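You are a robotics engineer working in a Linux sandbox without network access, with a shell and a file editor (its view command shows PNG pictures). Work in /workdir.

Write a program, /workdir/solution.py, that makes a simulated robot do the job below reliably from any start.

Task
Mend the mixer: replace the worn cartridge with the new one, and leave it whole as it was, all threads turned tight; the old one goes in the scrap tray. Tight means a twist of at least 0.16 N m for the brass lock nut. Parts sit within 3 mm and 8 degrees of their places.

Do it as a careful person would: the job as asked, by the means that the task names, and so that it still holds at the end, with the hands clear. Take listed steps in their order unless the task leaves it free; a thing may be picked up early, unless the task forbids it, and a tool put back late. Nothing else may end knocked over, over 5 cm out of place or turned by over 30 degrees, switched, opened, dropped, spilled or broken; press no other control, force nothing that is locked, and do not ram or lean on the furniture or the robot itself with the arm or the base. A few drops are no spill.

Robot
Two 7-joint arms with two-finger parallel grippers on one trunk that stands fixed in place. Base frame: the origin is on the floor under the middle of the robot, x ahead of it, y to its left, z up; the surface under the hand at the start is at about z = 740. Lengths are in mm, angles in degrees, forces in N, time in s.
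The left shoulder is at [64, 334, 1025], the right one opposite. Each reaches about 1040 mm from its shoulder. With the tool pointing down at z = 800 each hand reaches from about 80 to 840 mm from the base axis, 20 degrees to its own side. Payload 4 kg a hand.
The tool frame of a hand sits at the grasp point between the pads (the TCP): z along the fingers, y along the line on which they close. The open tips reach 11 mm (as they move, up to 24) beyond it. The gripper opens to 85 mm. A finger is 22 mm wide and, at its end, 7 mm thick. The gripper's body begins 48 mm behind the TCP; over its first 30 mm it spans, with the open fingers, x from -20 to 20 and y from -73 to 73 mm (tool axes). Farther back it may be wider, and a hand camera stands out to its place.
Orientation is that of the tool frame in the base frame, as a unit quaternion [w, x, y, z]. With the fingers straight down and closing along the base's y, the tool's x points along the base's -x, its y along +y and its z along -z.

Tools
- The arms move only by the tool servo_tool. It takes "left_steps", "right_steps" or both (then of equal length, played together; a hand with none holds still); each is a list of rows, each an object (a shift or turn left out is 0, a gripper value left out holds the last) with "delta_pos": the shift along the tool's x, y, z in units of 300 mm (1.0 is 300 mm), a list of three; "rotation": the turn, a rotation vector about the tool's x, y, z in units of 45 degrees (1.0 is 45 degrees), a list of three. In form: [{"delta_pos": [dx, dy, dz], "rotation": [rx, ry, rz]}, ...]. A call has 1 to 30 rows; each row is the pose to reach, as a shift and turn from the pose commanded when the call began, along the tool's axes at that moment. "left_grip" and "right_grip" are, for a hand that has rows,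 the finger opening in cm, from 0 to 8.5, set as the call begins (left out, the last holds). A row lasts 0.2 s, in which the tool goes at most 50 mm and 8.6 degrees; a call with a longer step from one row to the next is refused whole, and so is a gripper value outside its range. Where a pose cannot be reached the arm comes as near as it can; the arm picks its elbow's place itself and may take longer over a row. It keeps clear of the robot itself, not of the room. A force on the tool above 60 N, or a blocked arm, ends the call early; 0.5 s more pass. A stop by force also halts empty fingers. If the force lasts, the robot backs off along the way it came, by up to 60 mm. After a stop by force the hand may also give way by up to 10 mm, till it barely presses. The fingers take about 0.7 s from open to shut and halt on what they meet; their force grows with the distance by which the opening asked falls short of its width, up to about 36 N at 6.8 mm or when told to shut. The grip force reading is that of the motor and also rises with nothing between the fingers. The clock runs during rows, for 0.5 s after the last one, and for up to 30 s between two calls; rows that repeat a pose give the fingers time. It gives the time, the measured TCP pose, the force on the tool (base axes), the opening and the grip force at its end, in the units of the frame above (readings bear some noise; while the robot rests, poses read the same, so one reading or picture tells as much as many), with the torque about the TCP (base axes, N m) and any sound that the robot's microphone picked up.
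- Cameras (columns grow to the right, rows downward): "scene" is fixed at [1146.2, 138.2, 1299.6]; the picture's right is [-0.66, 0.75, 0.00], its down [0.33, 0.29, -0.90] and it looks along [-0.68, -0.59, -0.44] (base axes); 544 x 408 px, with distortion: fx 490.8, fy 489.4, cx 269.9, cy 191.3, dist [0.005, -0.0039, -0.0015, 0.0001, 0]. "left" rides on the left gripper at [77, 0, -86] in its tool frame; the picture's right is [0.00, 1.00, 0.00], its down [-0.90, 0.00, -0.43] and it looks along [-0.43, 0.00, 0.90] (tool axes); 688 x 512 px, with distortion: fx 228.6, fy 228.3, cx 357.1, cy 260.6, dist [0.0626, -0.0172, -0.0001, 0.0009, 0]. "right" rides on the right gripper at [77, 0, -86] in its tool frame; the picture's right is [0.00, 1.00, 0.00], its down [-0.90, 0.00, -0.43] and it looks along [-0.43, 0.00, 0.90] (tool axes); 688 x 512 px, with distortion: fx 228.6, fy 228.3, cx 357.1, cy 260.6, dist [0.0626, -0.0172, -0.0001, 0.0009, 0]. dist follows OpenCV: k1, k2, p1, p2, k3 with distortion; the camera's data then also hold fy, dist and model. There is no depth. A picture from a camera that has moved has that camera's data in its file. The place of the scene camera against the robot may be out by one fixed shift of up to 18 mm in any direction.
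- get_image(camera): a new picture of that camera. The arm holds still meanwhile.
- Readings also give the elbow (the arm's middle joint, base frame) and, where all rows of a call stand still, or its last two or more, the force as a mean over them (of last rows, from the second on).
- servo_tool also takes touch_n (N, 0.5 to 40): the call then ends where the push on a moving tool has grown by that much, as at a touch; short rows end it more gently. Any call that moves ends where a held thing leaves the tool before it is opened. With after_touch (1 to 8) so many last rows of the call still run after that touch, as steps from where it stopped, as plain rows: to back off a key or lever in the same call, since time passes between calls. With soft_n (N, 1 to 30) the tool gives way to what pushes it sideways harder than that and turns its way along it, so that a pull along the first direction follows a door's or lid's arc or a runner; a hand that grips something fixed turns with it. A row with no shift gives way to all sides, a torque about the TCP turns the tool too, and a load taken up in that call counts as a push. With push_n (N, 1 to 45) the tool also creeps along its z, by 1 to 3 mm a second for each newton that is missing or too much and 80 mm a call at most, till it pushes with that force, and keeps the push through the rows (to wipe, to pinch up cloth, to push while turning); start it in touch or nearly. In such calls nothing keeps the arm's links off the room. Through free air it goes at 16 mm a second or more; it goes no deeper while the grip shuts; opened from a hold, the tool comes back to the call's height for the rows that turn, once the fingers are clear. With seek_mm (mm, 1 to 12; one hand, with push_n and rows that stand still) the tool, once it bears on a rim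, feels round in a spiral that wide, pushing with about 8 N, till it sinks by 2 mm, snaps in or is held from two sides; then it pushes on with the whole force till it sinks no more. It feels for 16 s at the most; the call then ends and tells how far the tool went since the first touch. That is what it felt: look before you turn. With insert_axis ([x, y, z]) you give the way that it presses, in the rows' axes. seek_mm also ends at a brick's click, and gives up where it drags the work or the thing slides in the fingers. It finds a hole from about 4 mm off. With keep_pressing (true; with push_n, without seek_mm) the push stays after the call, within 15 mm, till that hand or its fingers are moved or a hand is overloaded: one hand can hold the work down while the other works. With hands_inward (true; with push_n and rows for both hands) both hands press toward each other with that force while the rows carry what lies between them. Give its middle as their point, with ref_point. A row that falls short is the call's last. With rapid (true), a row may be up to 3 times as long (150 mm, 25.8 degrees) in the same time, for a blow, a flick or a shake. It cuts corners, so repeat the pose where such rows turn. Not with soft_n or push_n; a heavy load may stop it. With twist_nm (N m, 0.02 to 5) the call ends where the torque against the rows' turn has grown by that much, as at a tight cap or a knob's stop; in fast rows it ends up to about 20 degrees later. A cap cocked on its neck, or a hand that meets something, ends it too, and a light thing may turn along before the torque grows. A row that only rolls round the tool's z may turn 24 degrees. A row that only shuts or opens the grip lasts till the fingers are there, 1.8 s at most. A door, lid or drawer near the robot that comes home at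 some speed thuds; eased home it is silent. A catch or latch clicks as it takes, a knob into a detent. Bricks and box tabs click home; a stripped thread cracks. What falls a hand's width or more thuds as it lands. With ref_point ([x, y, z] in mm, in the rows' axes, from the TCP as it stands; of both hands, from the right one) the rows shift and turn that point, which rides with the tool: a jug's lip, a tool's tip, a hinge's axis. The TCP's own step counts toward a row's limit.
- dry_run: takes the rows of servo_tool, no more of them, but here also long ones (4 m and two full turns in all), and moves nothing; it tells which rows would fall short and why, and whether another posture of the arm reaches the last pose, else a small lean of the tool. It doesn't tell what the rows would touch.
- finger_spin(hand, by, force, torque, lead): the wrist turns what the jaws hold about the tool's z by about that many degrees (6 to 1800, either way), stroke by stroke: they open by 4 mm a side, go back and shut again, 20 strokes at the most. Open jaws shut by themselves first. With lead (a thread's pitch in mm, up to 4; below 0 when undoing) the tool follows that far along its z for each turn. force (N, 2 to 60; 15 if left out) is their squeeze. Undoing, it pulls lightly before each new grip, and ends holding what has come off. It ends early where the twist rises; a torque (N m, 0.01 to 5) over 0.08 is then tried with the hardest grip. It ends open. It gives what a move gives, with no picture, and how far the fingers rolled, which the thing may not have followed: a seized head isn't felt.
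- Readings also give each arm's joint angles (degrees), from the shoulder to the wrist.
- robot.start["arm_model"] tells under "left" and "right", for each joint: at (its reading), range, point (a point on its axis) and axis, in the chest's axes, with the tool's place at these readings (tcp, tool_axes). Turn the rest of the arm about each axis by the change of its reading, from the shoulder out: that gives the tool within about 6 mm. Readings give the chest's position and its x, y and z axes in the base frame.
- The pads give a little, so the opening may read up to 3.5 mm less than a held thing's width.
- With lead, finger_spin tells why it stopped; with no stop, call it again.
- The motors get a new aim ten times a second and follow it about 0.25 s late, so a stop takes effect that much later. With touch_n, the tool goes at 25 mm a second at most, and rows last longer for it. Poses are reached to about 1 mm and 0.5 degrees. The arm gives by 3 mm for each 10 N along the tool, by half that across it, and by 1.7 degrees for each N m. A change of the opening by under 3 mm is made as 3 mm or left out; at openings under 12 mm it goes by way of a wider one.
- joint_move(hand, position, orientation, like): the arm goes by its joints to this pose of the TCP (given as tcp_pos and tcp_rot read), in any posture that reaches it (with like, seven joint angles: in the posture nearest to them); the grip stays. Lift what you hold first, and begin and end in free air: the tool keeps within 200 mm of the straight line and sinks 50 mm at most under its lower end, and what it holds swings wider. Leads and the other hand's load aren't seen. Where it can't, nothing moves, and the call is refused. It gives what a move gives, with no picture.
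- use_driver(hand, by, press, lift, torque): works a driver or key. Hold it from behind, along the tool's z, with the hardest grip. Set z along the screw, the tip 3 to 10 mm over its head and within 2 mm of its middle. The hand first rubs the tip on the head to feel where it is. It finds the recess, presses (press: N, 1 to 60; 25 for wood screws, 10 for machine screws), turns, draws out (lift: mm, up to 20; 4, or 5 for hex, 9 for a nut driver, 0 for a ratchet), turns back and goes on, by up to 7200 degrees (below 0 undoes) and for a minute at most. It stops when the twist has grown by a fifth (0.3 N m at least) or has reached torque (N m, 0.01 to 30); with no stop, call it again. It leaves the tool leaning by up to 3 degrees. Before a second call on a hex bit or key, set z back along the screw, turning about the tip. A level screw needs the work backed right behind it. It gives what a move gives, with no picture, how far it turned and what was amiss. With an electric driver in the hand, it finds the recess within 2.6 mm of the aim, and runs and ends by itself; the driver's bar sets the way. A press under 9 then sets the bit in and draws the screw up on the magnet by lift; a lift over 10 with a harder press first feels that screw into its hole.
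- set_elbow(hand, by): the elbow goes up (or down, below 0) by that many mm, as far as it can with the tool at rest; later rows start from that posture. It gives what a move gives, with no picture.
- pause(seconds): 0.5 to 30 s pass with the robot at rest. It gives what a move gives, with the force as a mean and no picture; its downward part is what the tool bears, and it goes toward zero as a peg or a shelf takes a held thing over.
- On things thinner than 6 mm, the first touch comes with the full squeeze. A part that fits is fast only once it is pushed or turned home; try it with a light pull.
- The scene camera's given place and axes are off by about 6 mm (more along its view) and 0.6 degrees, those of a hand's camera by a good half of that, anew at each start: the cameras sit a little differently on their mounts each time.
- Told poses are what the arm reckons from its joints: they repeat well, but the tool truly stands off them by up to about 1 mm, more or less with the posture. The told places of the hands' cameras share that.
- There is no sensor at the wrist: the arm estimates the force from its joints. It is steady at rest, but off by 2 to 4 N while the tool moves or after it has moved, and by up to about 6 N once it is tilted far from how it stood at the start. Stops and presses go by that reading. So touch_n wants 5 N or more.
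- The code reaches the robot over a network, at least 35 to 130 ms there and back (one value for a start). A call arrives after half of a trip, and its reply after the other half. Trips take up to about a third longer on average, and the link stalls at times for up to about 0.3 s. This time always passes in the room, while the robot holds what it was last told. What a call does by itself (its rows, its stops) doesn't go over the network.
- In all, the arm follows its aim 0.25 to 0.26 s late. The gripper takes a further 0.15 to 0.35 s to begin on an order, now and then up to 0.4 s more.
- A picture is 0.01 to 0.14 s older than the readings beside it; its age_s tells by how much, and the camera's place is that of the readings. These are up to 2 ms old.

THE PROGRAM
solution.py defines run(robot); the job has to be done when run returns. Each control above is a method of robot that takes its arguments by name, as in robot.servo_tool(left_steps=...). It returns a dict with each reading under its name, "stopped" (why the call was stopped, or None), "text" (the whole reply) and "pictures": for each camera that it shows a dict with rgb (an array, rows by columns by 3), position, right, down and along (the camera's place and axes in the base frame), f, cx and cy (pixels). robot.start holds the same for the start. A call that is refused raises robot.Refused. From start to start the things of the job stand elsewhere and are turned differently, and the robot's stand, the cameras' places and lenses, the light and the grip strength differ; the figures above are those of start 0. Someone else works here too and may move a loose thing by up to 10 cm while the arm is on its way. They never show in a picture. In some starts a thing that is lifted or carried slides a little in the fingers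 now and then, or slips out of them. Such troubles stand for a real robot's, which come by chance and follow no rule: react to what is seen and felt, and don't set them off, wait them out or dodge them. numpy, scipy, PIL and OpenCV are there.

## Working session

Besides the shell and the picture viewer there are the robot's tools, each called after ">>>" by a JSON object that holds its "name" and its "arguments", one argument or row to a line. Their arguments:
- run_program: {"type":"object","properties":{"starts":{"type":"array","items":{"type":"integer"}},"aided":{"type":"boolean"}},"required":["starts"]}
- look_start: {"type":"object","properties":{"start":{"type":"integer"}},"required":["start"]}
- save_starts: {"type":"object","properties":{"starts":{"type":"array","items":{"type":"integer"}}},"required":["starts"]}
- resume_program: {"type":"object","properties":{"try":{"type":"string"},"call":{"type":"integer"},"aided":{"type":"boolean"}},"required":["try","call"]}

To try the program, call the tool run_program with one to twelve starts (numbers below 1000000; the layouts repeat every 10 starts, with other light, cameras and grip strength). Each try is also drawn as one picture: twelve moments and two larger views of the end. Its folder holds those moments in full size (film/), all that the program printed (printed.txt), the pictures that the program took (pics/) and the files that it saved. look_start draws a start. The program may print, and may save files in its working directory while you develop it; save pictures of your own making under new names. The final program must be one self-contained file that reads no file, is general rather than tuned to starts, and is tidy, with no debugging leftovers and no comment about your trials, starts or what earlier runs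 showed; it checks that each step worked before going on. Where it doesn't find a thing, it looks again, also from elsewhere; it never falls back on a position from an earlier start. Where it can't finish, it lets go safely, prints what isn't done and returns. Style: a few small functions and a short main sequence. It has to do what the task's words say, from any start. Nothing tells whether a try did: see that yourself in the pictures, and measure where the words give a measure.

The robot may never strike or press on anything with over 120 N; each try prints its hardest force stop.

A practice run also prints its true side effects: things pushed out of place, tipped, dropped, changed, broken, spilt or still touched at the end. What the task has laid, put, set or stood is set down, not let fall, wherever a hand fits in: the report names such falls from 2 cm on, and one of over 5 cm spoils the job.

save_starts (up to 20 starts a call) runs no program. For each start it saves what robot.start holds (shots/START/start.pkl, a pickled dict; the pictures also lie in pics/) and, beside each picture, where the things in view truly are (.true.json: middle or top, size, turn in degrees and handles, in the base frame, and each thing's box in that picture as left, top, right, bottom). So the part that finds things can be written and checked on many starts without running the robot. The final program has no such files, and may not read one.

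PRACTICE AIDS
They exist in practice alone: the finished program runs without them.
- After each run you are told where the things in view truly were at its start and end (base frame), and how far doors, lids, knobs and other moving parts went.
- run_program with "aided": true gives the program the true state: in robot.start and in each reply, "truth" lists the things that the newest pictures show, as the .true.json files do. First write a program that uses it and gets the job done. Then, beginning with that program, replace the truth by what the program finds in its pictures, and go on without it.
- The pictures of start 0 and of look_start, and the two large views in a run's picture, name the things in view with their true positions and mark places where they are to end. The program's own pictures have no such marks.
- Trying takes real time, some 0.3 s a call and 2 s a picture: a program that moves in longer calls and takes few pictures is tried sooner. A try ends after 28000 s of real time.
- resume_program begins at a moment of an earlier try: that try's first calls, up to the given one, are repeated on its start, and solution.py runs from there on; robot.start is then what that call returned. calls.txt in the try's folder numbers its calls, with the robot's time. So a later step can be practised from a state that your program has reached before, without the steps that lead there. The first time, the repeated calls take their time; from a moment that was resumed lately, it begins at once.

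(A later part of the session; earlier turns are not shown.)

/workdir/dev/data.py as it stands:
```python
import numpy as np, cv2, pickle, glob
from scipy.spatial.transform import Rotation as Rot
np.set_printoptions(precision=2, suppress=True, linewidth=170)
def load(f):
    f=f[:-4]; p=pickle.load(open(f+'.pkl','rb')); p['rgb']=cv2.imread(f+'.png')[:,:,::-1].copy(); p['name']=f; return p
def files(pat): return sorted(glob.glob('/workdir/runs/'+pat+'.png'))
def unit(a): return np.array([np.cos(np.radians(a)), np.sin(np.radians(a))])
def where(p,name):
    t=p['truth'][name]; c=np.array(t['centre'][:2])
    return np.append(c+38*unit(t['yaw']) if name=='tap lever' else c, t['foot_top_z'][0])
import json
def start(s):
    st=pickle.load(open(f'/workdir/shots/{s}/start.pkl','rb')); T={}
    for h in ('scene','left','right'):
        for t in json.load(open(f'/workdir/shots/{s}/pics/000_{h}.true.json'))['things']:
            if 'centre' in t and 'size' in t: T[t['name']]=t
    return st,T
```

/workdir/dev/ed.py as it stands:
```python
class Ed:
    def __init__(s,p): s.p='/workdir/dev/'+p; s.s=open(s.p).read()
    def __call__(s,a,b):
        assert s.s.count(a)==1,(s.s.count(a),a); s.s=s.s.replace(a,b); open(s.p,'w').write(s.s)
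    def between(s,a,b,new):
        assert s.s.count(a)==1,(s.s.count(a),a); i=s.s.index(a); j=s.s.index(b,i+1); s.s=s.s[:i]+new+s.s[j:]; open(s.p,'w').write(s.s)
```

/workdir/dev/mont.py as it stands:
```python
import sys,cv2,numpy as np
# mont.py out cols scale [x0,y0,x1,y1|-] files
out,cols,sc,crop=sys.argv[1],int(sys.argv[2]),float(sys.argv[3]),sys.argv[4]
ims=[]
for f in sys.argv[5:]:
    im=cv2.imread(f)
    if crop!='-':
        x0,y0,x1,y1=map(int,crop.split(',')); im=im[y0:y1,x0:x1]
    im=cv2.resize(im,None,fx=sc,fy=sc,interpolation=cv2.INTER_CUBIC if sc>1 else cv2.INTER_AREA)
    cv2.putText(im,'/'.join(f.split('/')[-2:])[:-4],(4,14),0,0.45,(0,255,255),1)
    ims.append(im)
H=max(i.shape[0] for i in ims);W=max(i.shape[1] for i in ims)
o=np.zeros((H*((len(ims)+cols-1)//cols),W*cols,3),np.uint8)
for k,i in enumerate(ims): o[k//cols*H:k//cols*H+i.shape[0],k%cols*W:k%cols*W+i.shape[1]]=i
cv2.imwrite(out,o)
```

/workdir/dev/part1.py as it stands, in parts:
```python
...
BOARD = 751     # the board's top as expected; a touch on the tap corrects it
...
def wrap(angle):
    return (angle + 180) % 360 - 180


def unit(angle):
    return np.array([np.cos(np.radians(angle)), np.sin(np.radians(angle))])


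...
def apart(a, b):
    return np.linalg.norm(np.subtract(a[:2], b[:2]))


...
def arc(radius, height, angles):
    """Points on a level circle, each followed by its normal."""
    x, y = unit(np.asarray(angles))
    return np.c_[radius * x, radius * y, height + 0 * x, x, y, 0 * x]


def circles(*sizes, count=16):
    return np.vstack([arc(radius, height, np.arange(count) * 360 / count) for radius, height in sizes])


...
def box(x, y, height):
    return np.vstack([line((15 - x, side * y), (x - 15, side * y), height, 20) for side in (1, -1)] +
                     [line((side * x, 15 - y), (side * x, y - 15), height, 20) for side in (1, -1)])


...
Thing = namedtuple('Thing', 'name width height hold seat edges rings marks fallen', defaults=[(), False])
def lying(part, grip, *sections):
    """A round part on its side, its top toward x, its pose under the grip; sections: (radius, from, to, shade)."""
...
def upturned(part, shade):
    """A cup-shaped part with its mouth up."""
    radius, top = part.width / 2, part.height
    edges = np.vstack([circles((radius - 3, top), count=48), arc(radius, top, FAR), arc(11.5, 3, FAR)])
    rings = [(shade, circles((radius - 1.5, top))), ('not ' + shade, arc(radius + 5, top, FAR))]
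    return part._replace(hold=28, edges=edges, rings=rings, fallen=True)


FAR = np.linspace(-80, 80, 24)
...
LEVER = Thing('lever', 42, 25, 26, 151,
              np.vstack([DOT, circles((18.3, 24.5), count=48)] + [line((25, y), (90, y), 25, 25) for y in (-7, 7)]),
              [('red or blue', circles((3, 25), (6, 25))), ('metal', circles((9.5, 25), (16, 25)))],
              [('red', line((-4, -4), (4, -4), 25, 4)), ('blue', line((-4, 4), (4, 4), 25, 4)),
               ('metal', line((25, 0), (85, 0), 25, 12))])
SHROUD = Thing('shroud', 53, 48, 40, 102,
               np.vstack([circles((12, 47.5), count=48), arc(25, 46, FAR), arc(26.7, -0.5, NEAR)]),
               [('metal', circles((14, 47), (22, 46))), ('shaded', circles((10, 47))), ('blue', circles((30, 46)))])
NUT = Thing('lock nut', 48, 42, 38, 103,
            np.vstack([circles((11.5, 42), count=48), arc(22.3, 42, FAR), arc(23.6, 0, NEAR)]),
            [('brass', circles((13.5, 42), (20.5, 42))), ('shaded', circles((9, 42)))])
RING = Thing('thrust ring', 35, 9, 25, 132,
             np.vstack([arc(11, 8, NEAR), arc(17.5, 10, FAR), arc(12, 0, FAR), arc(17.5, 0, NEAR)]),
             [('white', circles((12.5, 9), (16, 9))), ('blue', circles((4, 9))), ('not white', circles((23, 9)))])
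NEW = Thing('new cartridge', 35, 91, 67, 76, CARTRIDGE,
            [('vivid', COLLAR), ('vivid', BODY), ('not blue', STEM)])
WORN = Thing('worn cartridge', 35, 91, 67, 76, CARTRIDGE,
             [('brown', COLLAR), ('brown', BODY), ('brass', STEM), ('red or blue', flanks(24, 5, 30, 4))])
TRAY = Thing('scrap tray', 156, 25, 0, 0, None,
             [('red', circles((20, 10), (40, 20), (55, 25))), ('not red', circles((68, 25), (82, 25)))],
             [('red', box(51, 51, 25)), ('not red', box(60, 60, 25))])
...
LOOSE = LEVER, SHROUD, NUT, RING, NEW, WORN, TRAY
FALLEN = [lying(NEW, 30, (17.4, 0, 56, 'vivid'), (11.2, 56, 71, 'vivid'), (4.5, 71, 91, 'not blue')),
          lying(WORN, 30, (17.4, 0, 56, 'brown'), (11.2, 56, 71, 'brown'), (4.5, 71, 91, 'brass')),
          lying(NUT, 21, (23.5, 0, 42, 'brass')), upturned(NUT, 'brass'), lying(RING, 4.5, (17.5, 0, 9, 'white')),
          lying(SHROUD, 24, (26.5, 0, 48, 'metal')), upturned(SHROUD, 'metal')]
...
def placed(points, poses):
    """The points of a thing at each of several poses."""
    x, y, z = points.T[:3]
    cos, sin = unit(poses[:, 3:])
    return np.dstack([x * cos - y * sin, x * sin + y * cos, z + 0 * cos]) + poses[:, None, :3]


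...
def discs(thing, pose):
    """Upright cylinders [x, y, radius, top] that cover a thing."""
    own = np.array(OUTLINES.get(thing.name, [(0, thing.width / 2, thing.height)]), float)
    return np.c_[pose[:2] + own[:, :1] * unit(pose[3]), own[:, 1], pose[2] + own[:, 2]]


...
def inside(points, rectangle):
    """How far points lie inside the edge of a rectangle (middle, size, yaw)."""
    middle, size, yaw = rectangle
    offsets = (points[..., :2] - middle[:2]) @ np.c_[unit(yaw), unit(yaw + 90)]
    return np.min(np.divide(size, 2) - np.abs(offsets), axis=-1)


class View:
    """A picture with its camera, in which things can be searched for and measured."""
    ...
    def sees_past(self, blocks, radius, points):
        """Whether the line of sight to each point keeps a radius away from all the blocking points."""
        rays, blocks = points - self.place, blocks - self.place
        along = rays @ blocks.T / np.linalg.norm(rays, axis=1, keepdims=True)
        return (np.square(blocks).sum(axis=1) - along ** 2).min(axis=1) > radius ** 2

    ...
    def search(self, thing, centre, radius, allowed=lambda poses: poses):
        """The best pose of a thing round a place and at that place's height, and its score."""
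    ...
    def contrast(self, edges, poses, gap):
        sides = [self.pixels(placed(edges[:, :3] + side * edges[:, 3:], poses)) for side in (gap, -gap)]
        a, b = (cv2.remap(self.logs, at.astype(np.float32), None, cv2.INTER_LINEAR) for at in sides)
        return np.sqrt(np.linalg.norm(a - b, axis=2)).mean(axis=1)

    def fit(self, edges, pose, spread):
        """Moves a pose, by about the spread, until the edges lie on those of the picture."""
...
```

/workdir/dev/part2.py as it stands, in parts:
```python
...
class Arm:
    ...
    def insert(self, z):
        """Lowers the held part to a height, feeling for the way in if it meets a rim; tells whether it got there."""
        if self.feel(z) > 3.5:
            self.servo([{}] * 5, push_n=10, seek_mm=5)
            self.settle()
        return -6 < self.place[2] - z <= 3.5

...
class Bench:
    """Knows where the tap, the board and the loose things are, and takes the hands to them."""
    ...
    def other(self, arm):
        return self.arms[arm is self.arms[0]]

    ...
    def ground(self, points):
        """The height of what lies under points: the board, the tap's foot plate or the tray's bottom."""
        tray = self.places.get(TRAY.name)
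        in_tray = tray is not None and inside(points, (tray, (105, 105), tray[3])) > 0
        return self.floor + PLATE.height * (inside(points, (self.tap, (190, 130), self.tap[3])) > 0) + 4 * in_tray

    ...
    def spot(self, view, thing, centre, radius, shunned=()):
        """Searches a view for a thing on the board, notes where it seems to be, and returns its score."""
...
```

View /tmp/a.png

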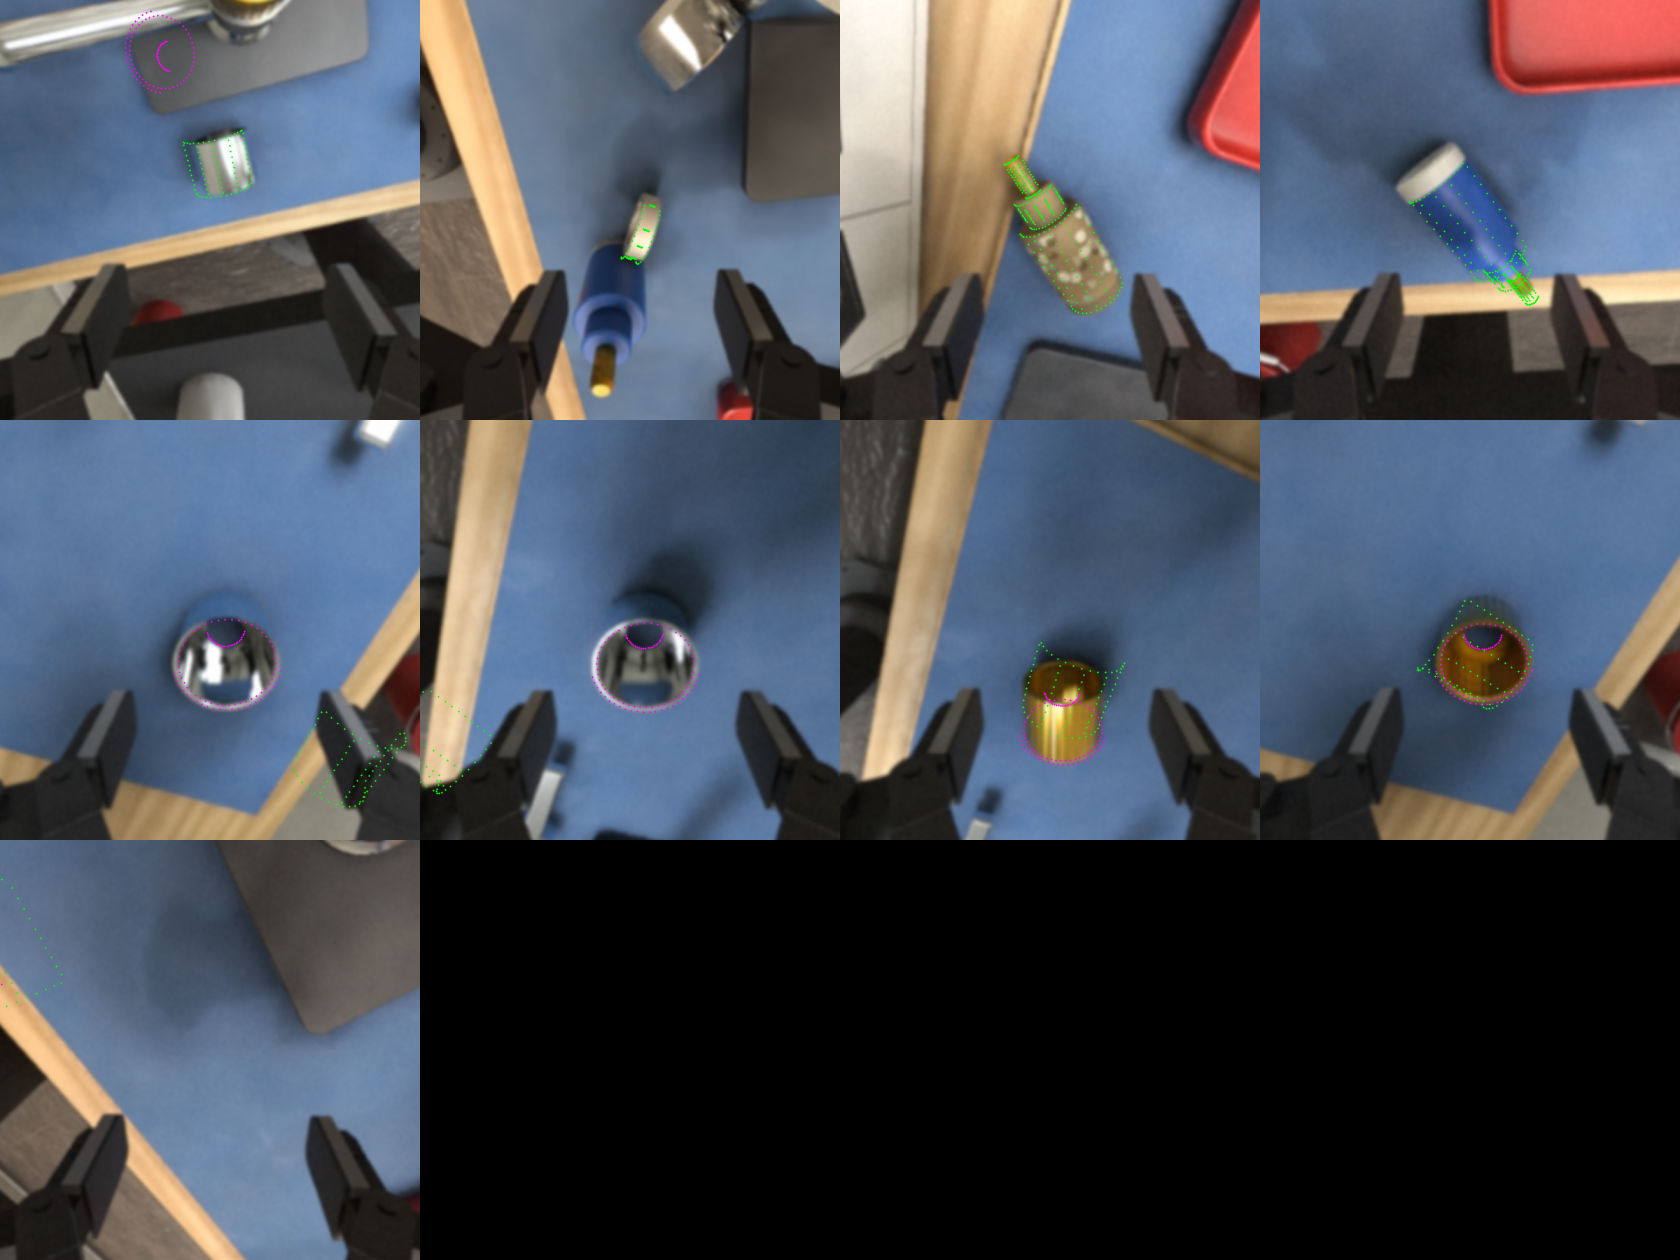

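```bash
cd /workdir/dev; python - <<'E'
from ed import Ed
e=Ed('part1.py')
e("def lying(part, grip, *sections):","def lying(part, grip, ground, *sections):")
e("('not ' + shade, circles((axis + 18, axis)))]","(ground, circles((axis + 18, axis)))]")
e("marks + [('not ' + shade, np.vstack(beside + beyond))]","marks + [(ground, np.vstack(beside + beyond))]")
e.between("def upturned","FAR = ",'''def upturned(part, ground, shade):
    """A cup-shaped part with its mouth up."""
    radius, top = part.width / 2, part.height
    edges = np.vstack([circles((radius - 2.5, top), count=48), arc(radius, top, FAR), arc(11.5, 3, FAR)])
    rings = [(shade, circles((radius - 3, top))), (ground, circles((radius + 5, top)))]
    return part._replace(hold=28, edges=edges, rings=rings, fallen=True)


''')
e.between("FALLEN = [","\n# Things that are not round",'''FALLEN = [lying(NEW, 30, 'not vivid', (17.4, 9, 56, 'vivid'), (11.2, 56, 71, 'vivid'), (4.5, 71, 91, 'not blue'),
                (17.4, 0, 9, 'not blue')),
          lying(WORN, 30, 'not brown', (17.4, 0, 56, 'brown'), (11.2, 56, 71, 'brown'), (4.5, 71, 91, 'brass')),
          lying(RING, 4.5, 'not white', (17.5, 0, 9, 'white')),
          lying(NUT, 21, 'not brass', (23.5, 0, 42, 'brass')), upturned(NUT, 'not brass', 'brass'),
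          lying(SHROUD, 24, 'blue', (26.5, 0, 48, 'metal')), upturned(SHROUD, 'blue', 'metal')]
''')
e("TRAY = Thing('scrap tray', 156, 25, 0, 0, None,","TRAY = Thing('scrap tray', 156, 25, 0, 0, box(55, 55, 25),")
e=Ed('part2.py')
for a,b in [("self.floor, lever[3] + wrap(2 * (plate[3] - lever[3])) / 2, 0]","self.floor, lever[3] + wrap(2 * (plate[3] - lever[3])) / 2]"),
 ("view.fit(edges, pose, [1.5, 1.5, 0, 3, 0])","view.fit(edges, pose, [1.5, 1.5, 0, 3])"),
 ("unit(self.tap[3] + 90)], 0, 0, 0]","unit(self.tap[3] + 90)], 0, 0]"),
 ("[1.5, 1.5, 0, 1.5, 0]","[1.5, 1.5, 0, 1.5]"),("[4, 4, 0, 2, 0]","[4, 4, 0, 2]"),
 ("self.floor + part.seat, self.arm.yaw, 0]","self.floor + part.seat, self.arm.yaw]"),
 ("self.floor, yaw, 0]","self.floor, yaw]"),
 ("bench.floor + part.seat, arm.yaw, 0], [1.5, 1.5, 0, 0, 0])","bench.floor + part.seat, arm.yaw], [1.5, 1.5, 0, 0])"),
 ("+ [0, 0, 4, 0, 0]","+ [0, 0, 4, 0]"),
 ("if part is LEVER else 0), 0]","if part is LEVER else 0)]"),
 ("[0, 0, 4, 2 * (part is LEVER), 0]","[0, 0, 4, 2 * (part is LEVER)]"),
 ("self.floor, self.board, self.places = BOARD, None, {}","self.floor, self.board = BOARD, None\n        self.places, self.forms = {}, {}           # where each loose thing is, and whether it stands or has fallen"),
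 ]: e(a,b)
e.between("    def spot(self","    def obstacles",'''    def spot(self, view, thing, centre, radius, shunned=()):
        """Searches a view for a thing on the board, notes where and how it seems to lie, and returns its score."""
        others = [discs(other, self.places[other.name]) for other in PARTS
                  if other.name in self.places and thing not in (other, TRAY)]
        taken = np.vstack([self.tap[:2], *[other[:, :2] for other in others], *[place[:2] for place in shunned]])
        tap = placed(SIGHT_BLOCKS, self.tap[None])[0]

        def allowed(poses):
            poses[:, 2] = self.floor if thing is TRAY else self.ground(poses)
            away = np.linalg.norm(poses[:, None, :2] - taken, axis=2).min(axis=1) > 25
            return poses[away & (inside(poses, self.board) > -25) & view.sees_past(tap, 25, poses[:, :3] + [0, 0, thing.height])]
        self.places.pop(thing.name, None)
        best = found = 0
        for form in [thing, *[form for form in FALLEN if form.name == thing.name]]:
            pose, score = view.search(form, [*centre[:2], self.floor], radius, allowed)
            pose, score = view.fit(form.edges, pose, [2, 2, 0, 3 * bool(form.marks)]), score - 0.06 * form.fallen
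            merit = score + view.contrast(form.edges, pose[None], 1)[0]
            if score > 0.6 and merit > best:
                self.places[thing.name], self.forms[thing.name], best, found = pose, form, merit, score
        return found

''')
e("thing not in (other, TRAY)","other is not thing and thing is not TRAY")
e=Ed('part1.py')
e("LOOSE = LEVER, SHROUD, NUT, RING, NEW, WORN, TRAY","PARTS = LEVER, SHROUD, NUT, RING, NEW, WORN")
e("for u in range(40, 170, 20)]]}\n","for u in range(40, 170, 20)]]}\nSIGHT_BLOCKS = np.array([(0, 0, z) for z in range(60, 170, 15)] + [(u, 0, 100) for u in range(40, 170, 20)])\n")
e=Ed('part2.py')
e("for thing in LOOSE if thing.name in self.places and thing is not but]","for thing in (*PARTS, TRAY)\n                  if thing.name in self.places and thing.name != but.name]")
E
cat part1.py part2.py > whole.py
cat > t14.py <<'E'
import sys,time,os; sys.path.insert(0,'/workdir/dev')
from data import *; from whole import *
from multiprocessing import Pool
N={'tap lever':LEVER,'chrome shroud':SHROUD,'brass lock nut':NUT,'thrust ring':RING,'new cartridge':NEW,'worn cartridge':WORN,'scrap tray':TRAY}
ONLY=os.environ.get('ONLY','')
def fake(p):
    T=p['truth']; b=T['mixer tap body']; tap=np.array(b['centre'][:2])+37*unit(b['yaw']); d=b['yaw']+180
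    B=Bench.__new__(Bench); B.tap=np.r_[tap,751,d]; B.floor=751; B.forms={}
    B.board=(tap+30*unit(d)+45*unit(d+90),(890,346),d)
    B.places={t.name:np.r_[where(p,n)[:2],751,T[n]['yaw']+180] for n,t in N.items() if n in T and 740<T[n]['foot_top_z'][0]<770}
    return B
def job(f):
    p=load(f); v=None; out=[]; T=p['truth']
    if 'mixer tap body' not in T: return out
    for n,t in N.items():
        if ONLY not in n or n not in T: continue
        c=np.array(T[n]['centre'],float); tilt=T[n]['tilt']
        if t is LEVER: c[:2]=where(p,n)[:2]
        if not 765<c[2]<812 and not (t in (RING,LEVER,TRAY) and 752<c[2]<785): continue
        if min(abs(tilt-a) for a in (0,90,180))>4 or t is LEVER and tilt>4: continue
        top=c[2]+(t.width if tilt==90 else t.height)/2
        if not(apart(c,p['tcp'])<(45 if tilt else 15) and 28<p['tcp'][2]-top<(220 if tilt else 60 if t is not TRAY else 110)): continue
        if p['opening']<t.width+10 and t is not TRAY: continue
        v=v or View(p); B=fake(p)
        s=B.spot(v,t,c,150); form=B.forms.get(t.name); pose=B.places.get(t.name)
        kind=lambda f: None if f is None else 0 if not f.fallen else 90 if f.marks else 180
        cc=v.contrast(form.edges,pose[None],1)[0] if s else 0
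        B=fake(p); fs=B.spot(v,t,c,150,[c[:2]+40*unit(a)*k for a in range(0,360,45) for k in ((0,1) if t is not TRAY else (0,1,2))])
        out.append((n,tilt%180 if t is RING else tilt,f[14:-4],s,cc,kind(form),apart(pose,c) if s else -1,fs,kind(B.forms.get(t.name)),v.contrast(B.forms[t.name].edges,B.places[t.name][None],1)[0] if fs else 0,B.places.get(t.name)))
    return out
if __name__=='__main__':
    F=[f for pat in sys.argv[1:] for f in files(pat+'/v*') if any(k in f for k in('locate','closeups','_views'))]
    with Pool(2) as P: R=sum(P.map(job,F),[])
    pickle.dump(R,open('/tmp/R.pkl','wb'))
    for n in N:
      for tilt in (0,90,180):
        S=[x for x in R if x[0]==n and abs(x[1]-tilt)<5]
        if not S: continue
        G=[x for x in S if x[5]==tilt]
        print('##',n,tilt,len(G),'/',len(S),'score',np.percentile([x[3] for x in G]or[0],[0,10,50]),'c',np.percentile([x[4] for x in G]or[0],[0,10,50]),'d',np.percentile([x[6] for x in G]or[0],[0,50,100]))
        for x in S:
            if x[5]!=tilt or x[3]<0.76: print('     WRONG/LOW',x[2],'s%.2f c%.2f'%x[3:5],x[5],'d%.0f'%x[6])
        for x in sorted(S,key=lambda x:-x[7])[:2]:
            if x[7]>0.68: print('     false',x[2],'s%.2f'%x[7],x[8],'c%.2f'%x[9],x[10])
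E
sed -i 's/t in (RING,LEVER,TRAY)/t.name in (RING.name,LEVER.name,TRAY.name)/' t14.py; time python t14.py '02[567]*'
```

```text
## tap lever 0 24 / 28 score [0.8  0.97 0.98] c [0.7  0.77 0.84] d [0.51 3.4  5.65]
     WRONG/LOW 025_start36/v010_locate_park s0.00 c0.00 None d-1
     WRONG/LOW 025_start36/v012_locate_park s0.00 c0.00 None d-1
     WRONG/LOW 025_start36/v014_locate_park s0.00 c0.00 None d-1
     WRONG/LOW 025_start36/v016_locate_park s0.00 c0.00 None d-1
## chrome shroud 0 29 / 29 score [0.8  0.9  0.95] c [0.69 0.72 0.82] d [0.8  3.06 6.12]
     false 025_start35/v012_locate_park s0.72 90 c0.27 [572.54   4.8  761.   178.73]
     false 025_start30/v030_locate_pick s0.72 90 c0.64 [ 679.45 -268.15  761.    150.49]
## chrome shroud 90 14 / 14 score [0.86 0.86 0.9 ] c [0.34 0.38 0.44] d [ 1.06  4.71 10.58]
     false 026_start41/v017__closeups_run s0.76 90 c0.27 [493.25 237.23 761.    89.79]
     false 026_start41/v018__closeups_run s0.71 90 c0.22 [457.93 116.89 761.    89.85]
## chrome shroud 180 2 / 2 score [0.76 0.78 0.85] c [0.73 0.74 0.75] d [2.64 2.77 2.91]
## brass lock nut 0 29 / 30 score [0.94 0.96 1.  ] c [0.81 0.83 0.97] d [0.86 2.81 5.68]
     WRONG/LOW 026_start53/v021_locate_pick s0.00 c0.00 None d-1
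     false 025_start33/v014_locate_park s0.72 90 c0.41 [391.8   78.53 751.    94.28]
     false 025_start36/v022_locate_park s0.72 90 c0.48 [ 706.87 -441.8   751.    255.12]
## brass lock nut 90 18 / 18 score [0.86 0.88 0.91] c [0.45 0.48 0.59] d [ 0.93  3.92 23.93]
## brass lock nut 180 2 / 2 score [0.9  0.9  0.91] c [0.79 0.81 0.86] d [2.03 3.26 4.49]
## thrust ring 0 26 / 26 score [0.84 0.89 0.96] c [0.86 0.87 0.95] d [0.81 3.02 5.55]
     false 025_start36/v024_locate_park s0.92 90 c0.48 [ 283.31 -684.77  751.     94.15]
     false 025_start38/v024_locate_pick s0.90 90 c0.36 [618.51 320.65 751.   138.65]
## thrust ring 90 7 / 7 score [0.89 0.89 0.93] c [0.47 0.5  0.58] d [  0.86   2.69 143.5 ]
     false 026_start46/v059__closeups_run s0.92 90 c0.62 [ 484.71 -420.81  751.     22.07]
     false 026_start46/v034__closeups_run s0.92 90 c0.69 [ 526.7  -438.14  761.     39.31]
## new cartridge 0 23 / 23 score [0.9  0.95 0.98] c [0.58 0.59 0.65] d [1.04 2.22 6.44]
## new cartridge 90 8 / 8 score [0.9  0.91 0.91] c [0.49 0.49 0.51] d [10.54 13.7  16.87]
## worn cartridge 0 13 / 13 score [0.84 0.93 0.98] c [0.57 0.59 0.65] d [1.51 3.29 5.89]
     false 025_start37/v018_locate_park s0.81 90 c0.48 [414.18  31.1  751.   268.44]
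     false 025_start32/v020_locate_scrap s0.79 90 c0.47 [353.07 -81.48 751.   246.17]
## worn cartridge 90 13 / 13 score [0.75 0.79 0.84] c [0.45 0.5  0.55] d [14.18 16.42 17.68]
     WRONG/LOW 026_start52/v035__closeups_run s0.75 c0.55 90 d17
     false 026_start52/v035__closeups_run s0.74 90 c0.36 [652.98 -97.36 751.    71.74]
     false 025_start42/v023_locate_pick s0.73 0 c0.31 [ 526.75 -113.93  755.    -81.46]
## scrap tray 0 15 / 15 score [0.82 0.83 0.84] c [0.59 0.62 0.75] d [1.65 4.54 7.33]
real	7m57.443s
user	13m51.461s
sys	0m35.654s
```

```bash
cd /workdir; R=runs/025_start36; python dev/mont.py /tmp/a.png 4 1.5 240,170,480,370 $R/v00[1-9]*.png $R/v010*.png $R/v018*.png $R/v011*.png; ls $R/*.png | head -22; grep -E "search lever|look" $R/printed.txt | head -50 | cut -c1-150
```

```text
runs/025_start36/film.png
runs/025_start36/v001_overlook_survey.png
runs/025_start36/v002_calibrate_new.png
runs/025_start36/v003_calibrate_new.png
runs/025_start36/v004_calibrate_new.png
runs/025_start36/v005_calibrate_new.png
runs/025_start36/v006_calibrate_new.png
runs/025_start36/v007_calibrate_new.png
runs/025_start36/v008_view_tap_prepare.png
runs/025_start36/v009_view_tap_lift_off.png
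runs/025_start36/v010_locate_park.png
runs/025_start36/v011_locate_park.png
runs/025_start36/v012_locate_park.png
runs/025_start36/v013_locate_park.png
runs/025_start36/v014_locate_park.png
runs/025_start36/v015_locate_park.png
runs/025_start36/v016_locate_park.png
runs/025_start36/v017_locate_park.png
runs/025_start36/v018_locate_park.png
runs/025_start36/v019_view_tap_lift_off.png
runs/025_start36/v020_locate_park.png
runs/025_start36/v021_view_tap_lift_off.png
[27.7] travel<overlook r [ 534.5 -405.5 1040.7] yaw 132.1 F [-1.1  0.9  1.4] T 0.04 open 85.1 J [  3  24  19  77  -8  80 -32]   
[27.7] look v001_overlook_survey
      . search lever r100 [ 564.7 -456.7  902.    42.     0. ] 1.00 ERR [-1.5 -3.8  5. ] tilt 3.0 yaw -3.0 
[34.0] look v002_calibrate_new
      . search lever r30 [ 562.7 -452.7  902.    39.     0. ] 0.99 ERR [-3.5  0.2  5. ] tilt 3.0 yaw -6.0 
[41.3] look v003_calibrate_new
      . search lever r30 [ 562.7 -452.7  901.1   48.     0. ] 1.00 ERR [-3.5  0.2  4.1] tilt 3.0 yaw 3.0 
[48.3] look v004_calibrate_new
      . search lever r30 [ 568.7 -452.7  901.1   51.     0. ] 0.96 ERR [2.5 0.2 4.1] tilt 3.0 yaw 6.0 
[50.3] look v005_calibrate_new
      . search lever r30 [ 570.7 -452.7  901.1   42.     0. ] 0.87 ERR [4.5 0.2 4.1] tilt 3.0 yaw -3.0 
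[54.4] look v006_calibrate_new
      . search lever r30 [ 564.7 -456.7  901.1   30.     0. ] 0.95 ERR [-1.5 -3.8  4.1] tilt 3.0 yaw -15.0 
[58.5] look v007_calibrate_new
      . search lever r30 [ 564.7 -452.7  901.1   45.     0. ] 1.00 ERR [-1.5  0.2  4.1] tilt 3.0 yaw 0.0 
[61.5] look v008_view_tap_prepare
      . search lever r30 [ 566.2 -452.8  901.1   45.     0. ] 1.00 ERR [0.  0.1 4.1] tilt 3.0 yaw 0.0 
[65.2] look v009_view_tap_lift_off
      . search lever r4 [ 566.6 -453.2  901.1   42.     0. ] 1.00 ERR [ 0.4 -0.3  4.1] tilt 3.0 yaw -3.0 
      . search lever r30 [ 566.6 -453.2  901.1   42.     0. ] 1.00 ERR [ 0.4 -0.3  4.1] tilt 3.0 yaw -3.0 
[92.7] look v010_locate_park
      . search lever r150 [ 472.6 -339.2  750.1    0.     0. ] 0.00 ERR [-4.  25.1 -0.9] tilt 0.0 yaw -46.0 
[98.6] look v011_locate_park
      . search lever r450 [ 476.2 -365.2  750.1   42.     0. ] 0.97 ERR [-0.4 -0.8 -0.9] tilt 0.0 yaw -4.0 (1.6s)
[105.3] look v012_locate_park
      . search lever r150 [ 518.2 -301.2  750.1    0.     0. ] 0.00 ERR [41.6 63.2 -0.9] tilt 0.0 yaw -46.0 
[110.9] look v013_locate_park
      . search lever r450 [ 476.7 -366.7  750.1   48.     0. ] 0.99 ERR [ 0.1 -2.3 -0.9] tilt 0.0 yaw 2.0 (1.4s)
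[117.5] look v014_locate_park
      . search lever r150 [ 476.7 -364.7  750.1   51.     0. ] 0.53 ERR [ 0.1 -0.3 -0.9] tilt 0.0 yaw 5.0 
[123.5] look v015_locate_park
      . search lever r450 [ 475.7 -365.7  750.1   42.     0. ] 0.96 ERR [-0.9 -1.3 -0.9] tilt 0.0 yaw -4.0 (1.4s)
[129.9] look v016_locate_park
      . search lever r150 [ 477.7 -297.7  750.1    0.     0. ] 0.00 ERR [ 1.1 66.7 -0.9] tilt 0.0 yaw -46.0 
[138.9] look v017_locate_park
      . search lever r450 [ 474.2 -365.2  750.1   48.     0. ] 0.98 ERR [-2.4 -0.8 -0.9] tilt 0.0 yaw 2.0 (1.7s)
[148.8] look v018_locate_park
      . search lever r150 [ 478.2 -365.2  750.1   42.     0. ] 0.77 ERR [ 1.6 -0.8 -0.9] tilt 0.0 yaw -4.0 
[158.0] look v019_view_tap_lift_off
[179.7] look v020_locate_park
[183.9] look v021_view_tap_lift_off
[267.3] look v022_locate_park
[275.8] look v023_view_tap_lift_off
[298.3] look v024_locate_park
[305.0] look v025_view_tap_lift_off
[319.8] look v026_locate_scrap
[329.0] look v027_locate_scrap
[334.5] look v028_locate_pick
[346.6] look v029_view_tap_put_on
[359.3] look v030_view_tap_put_on
```

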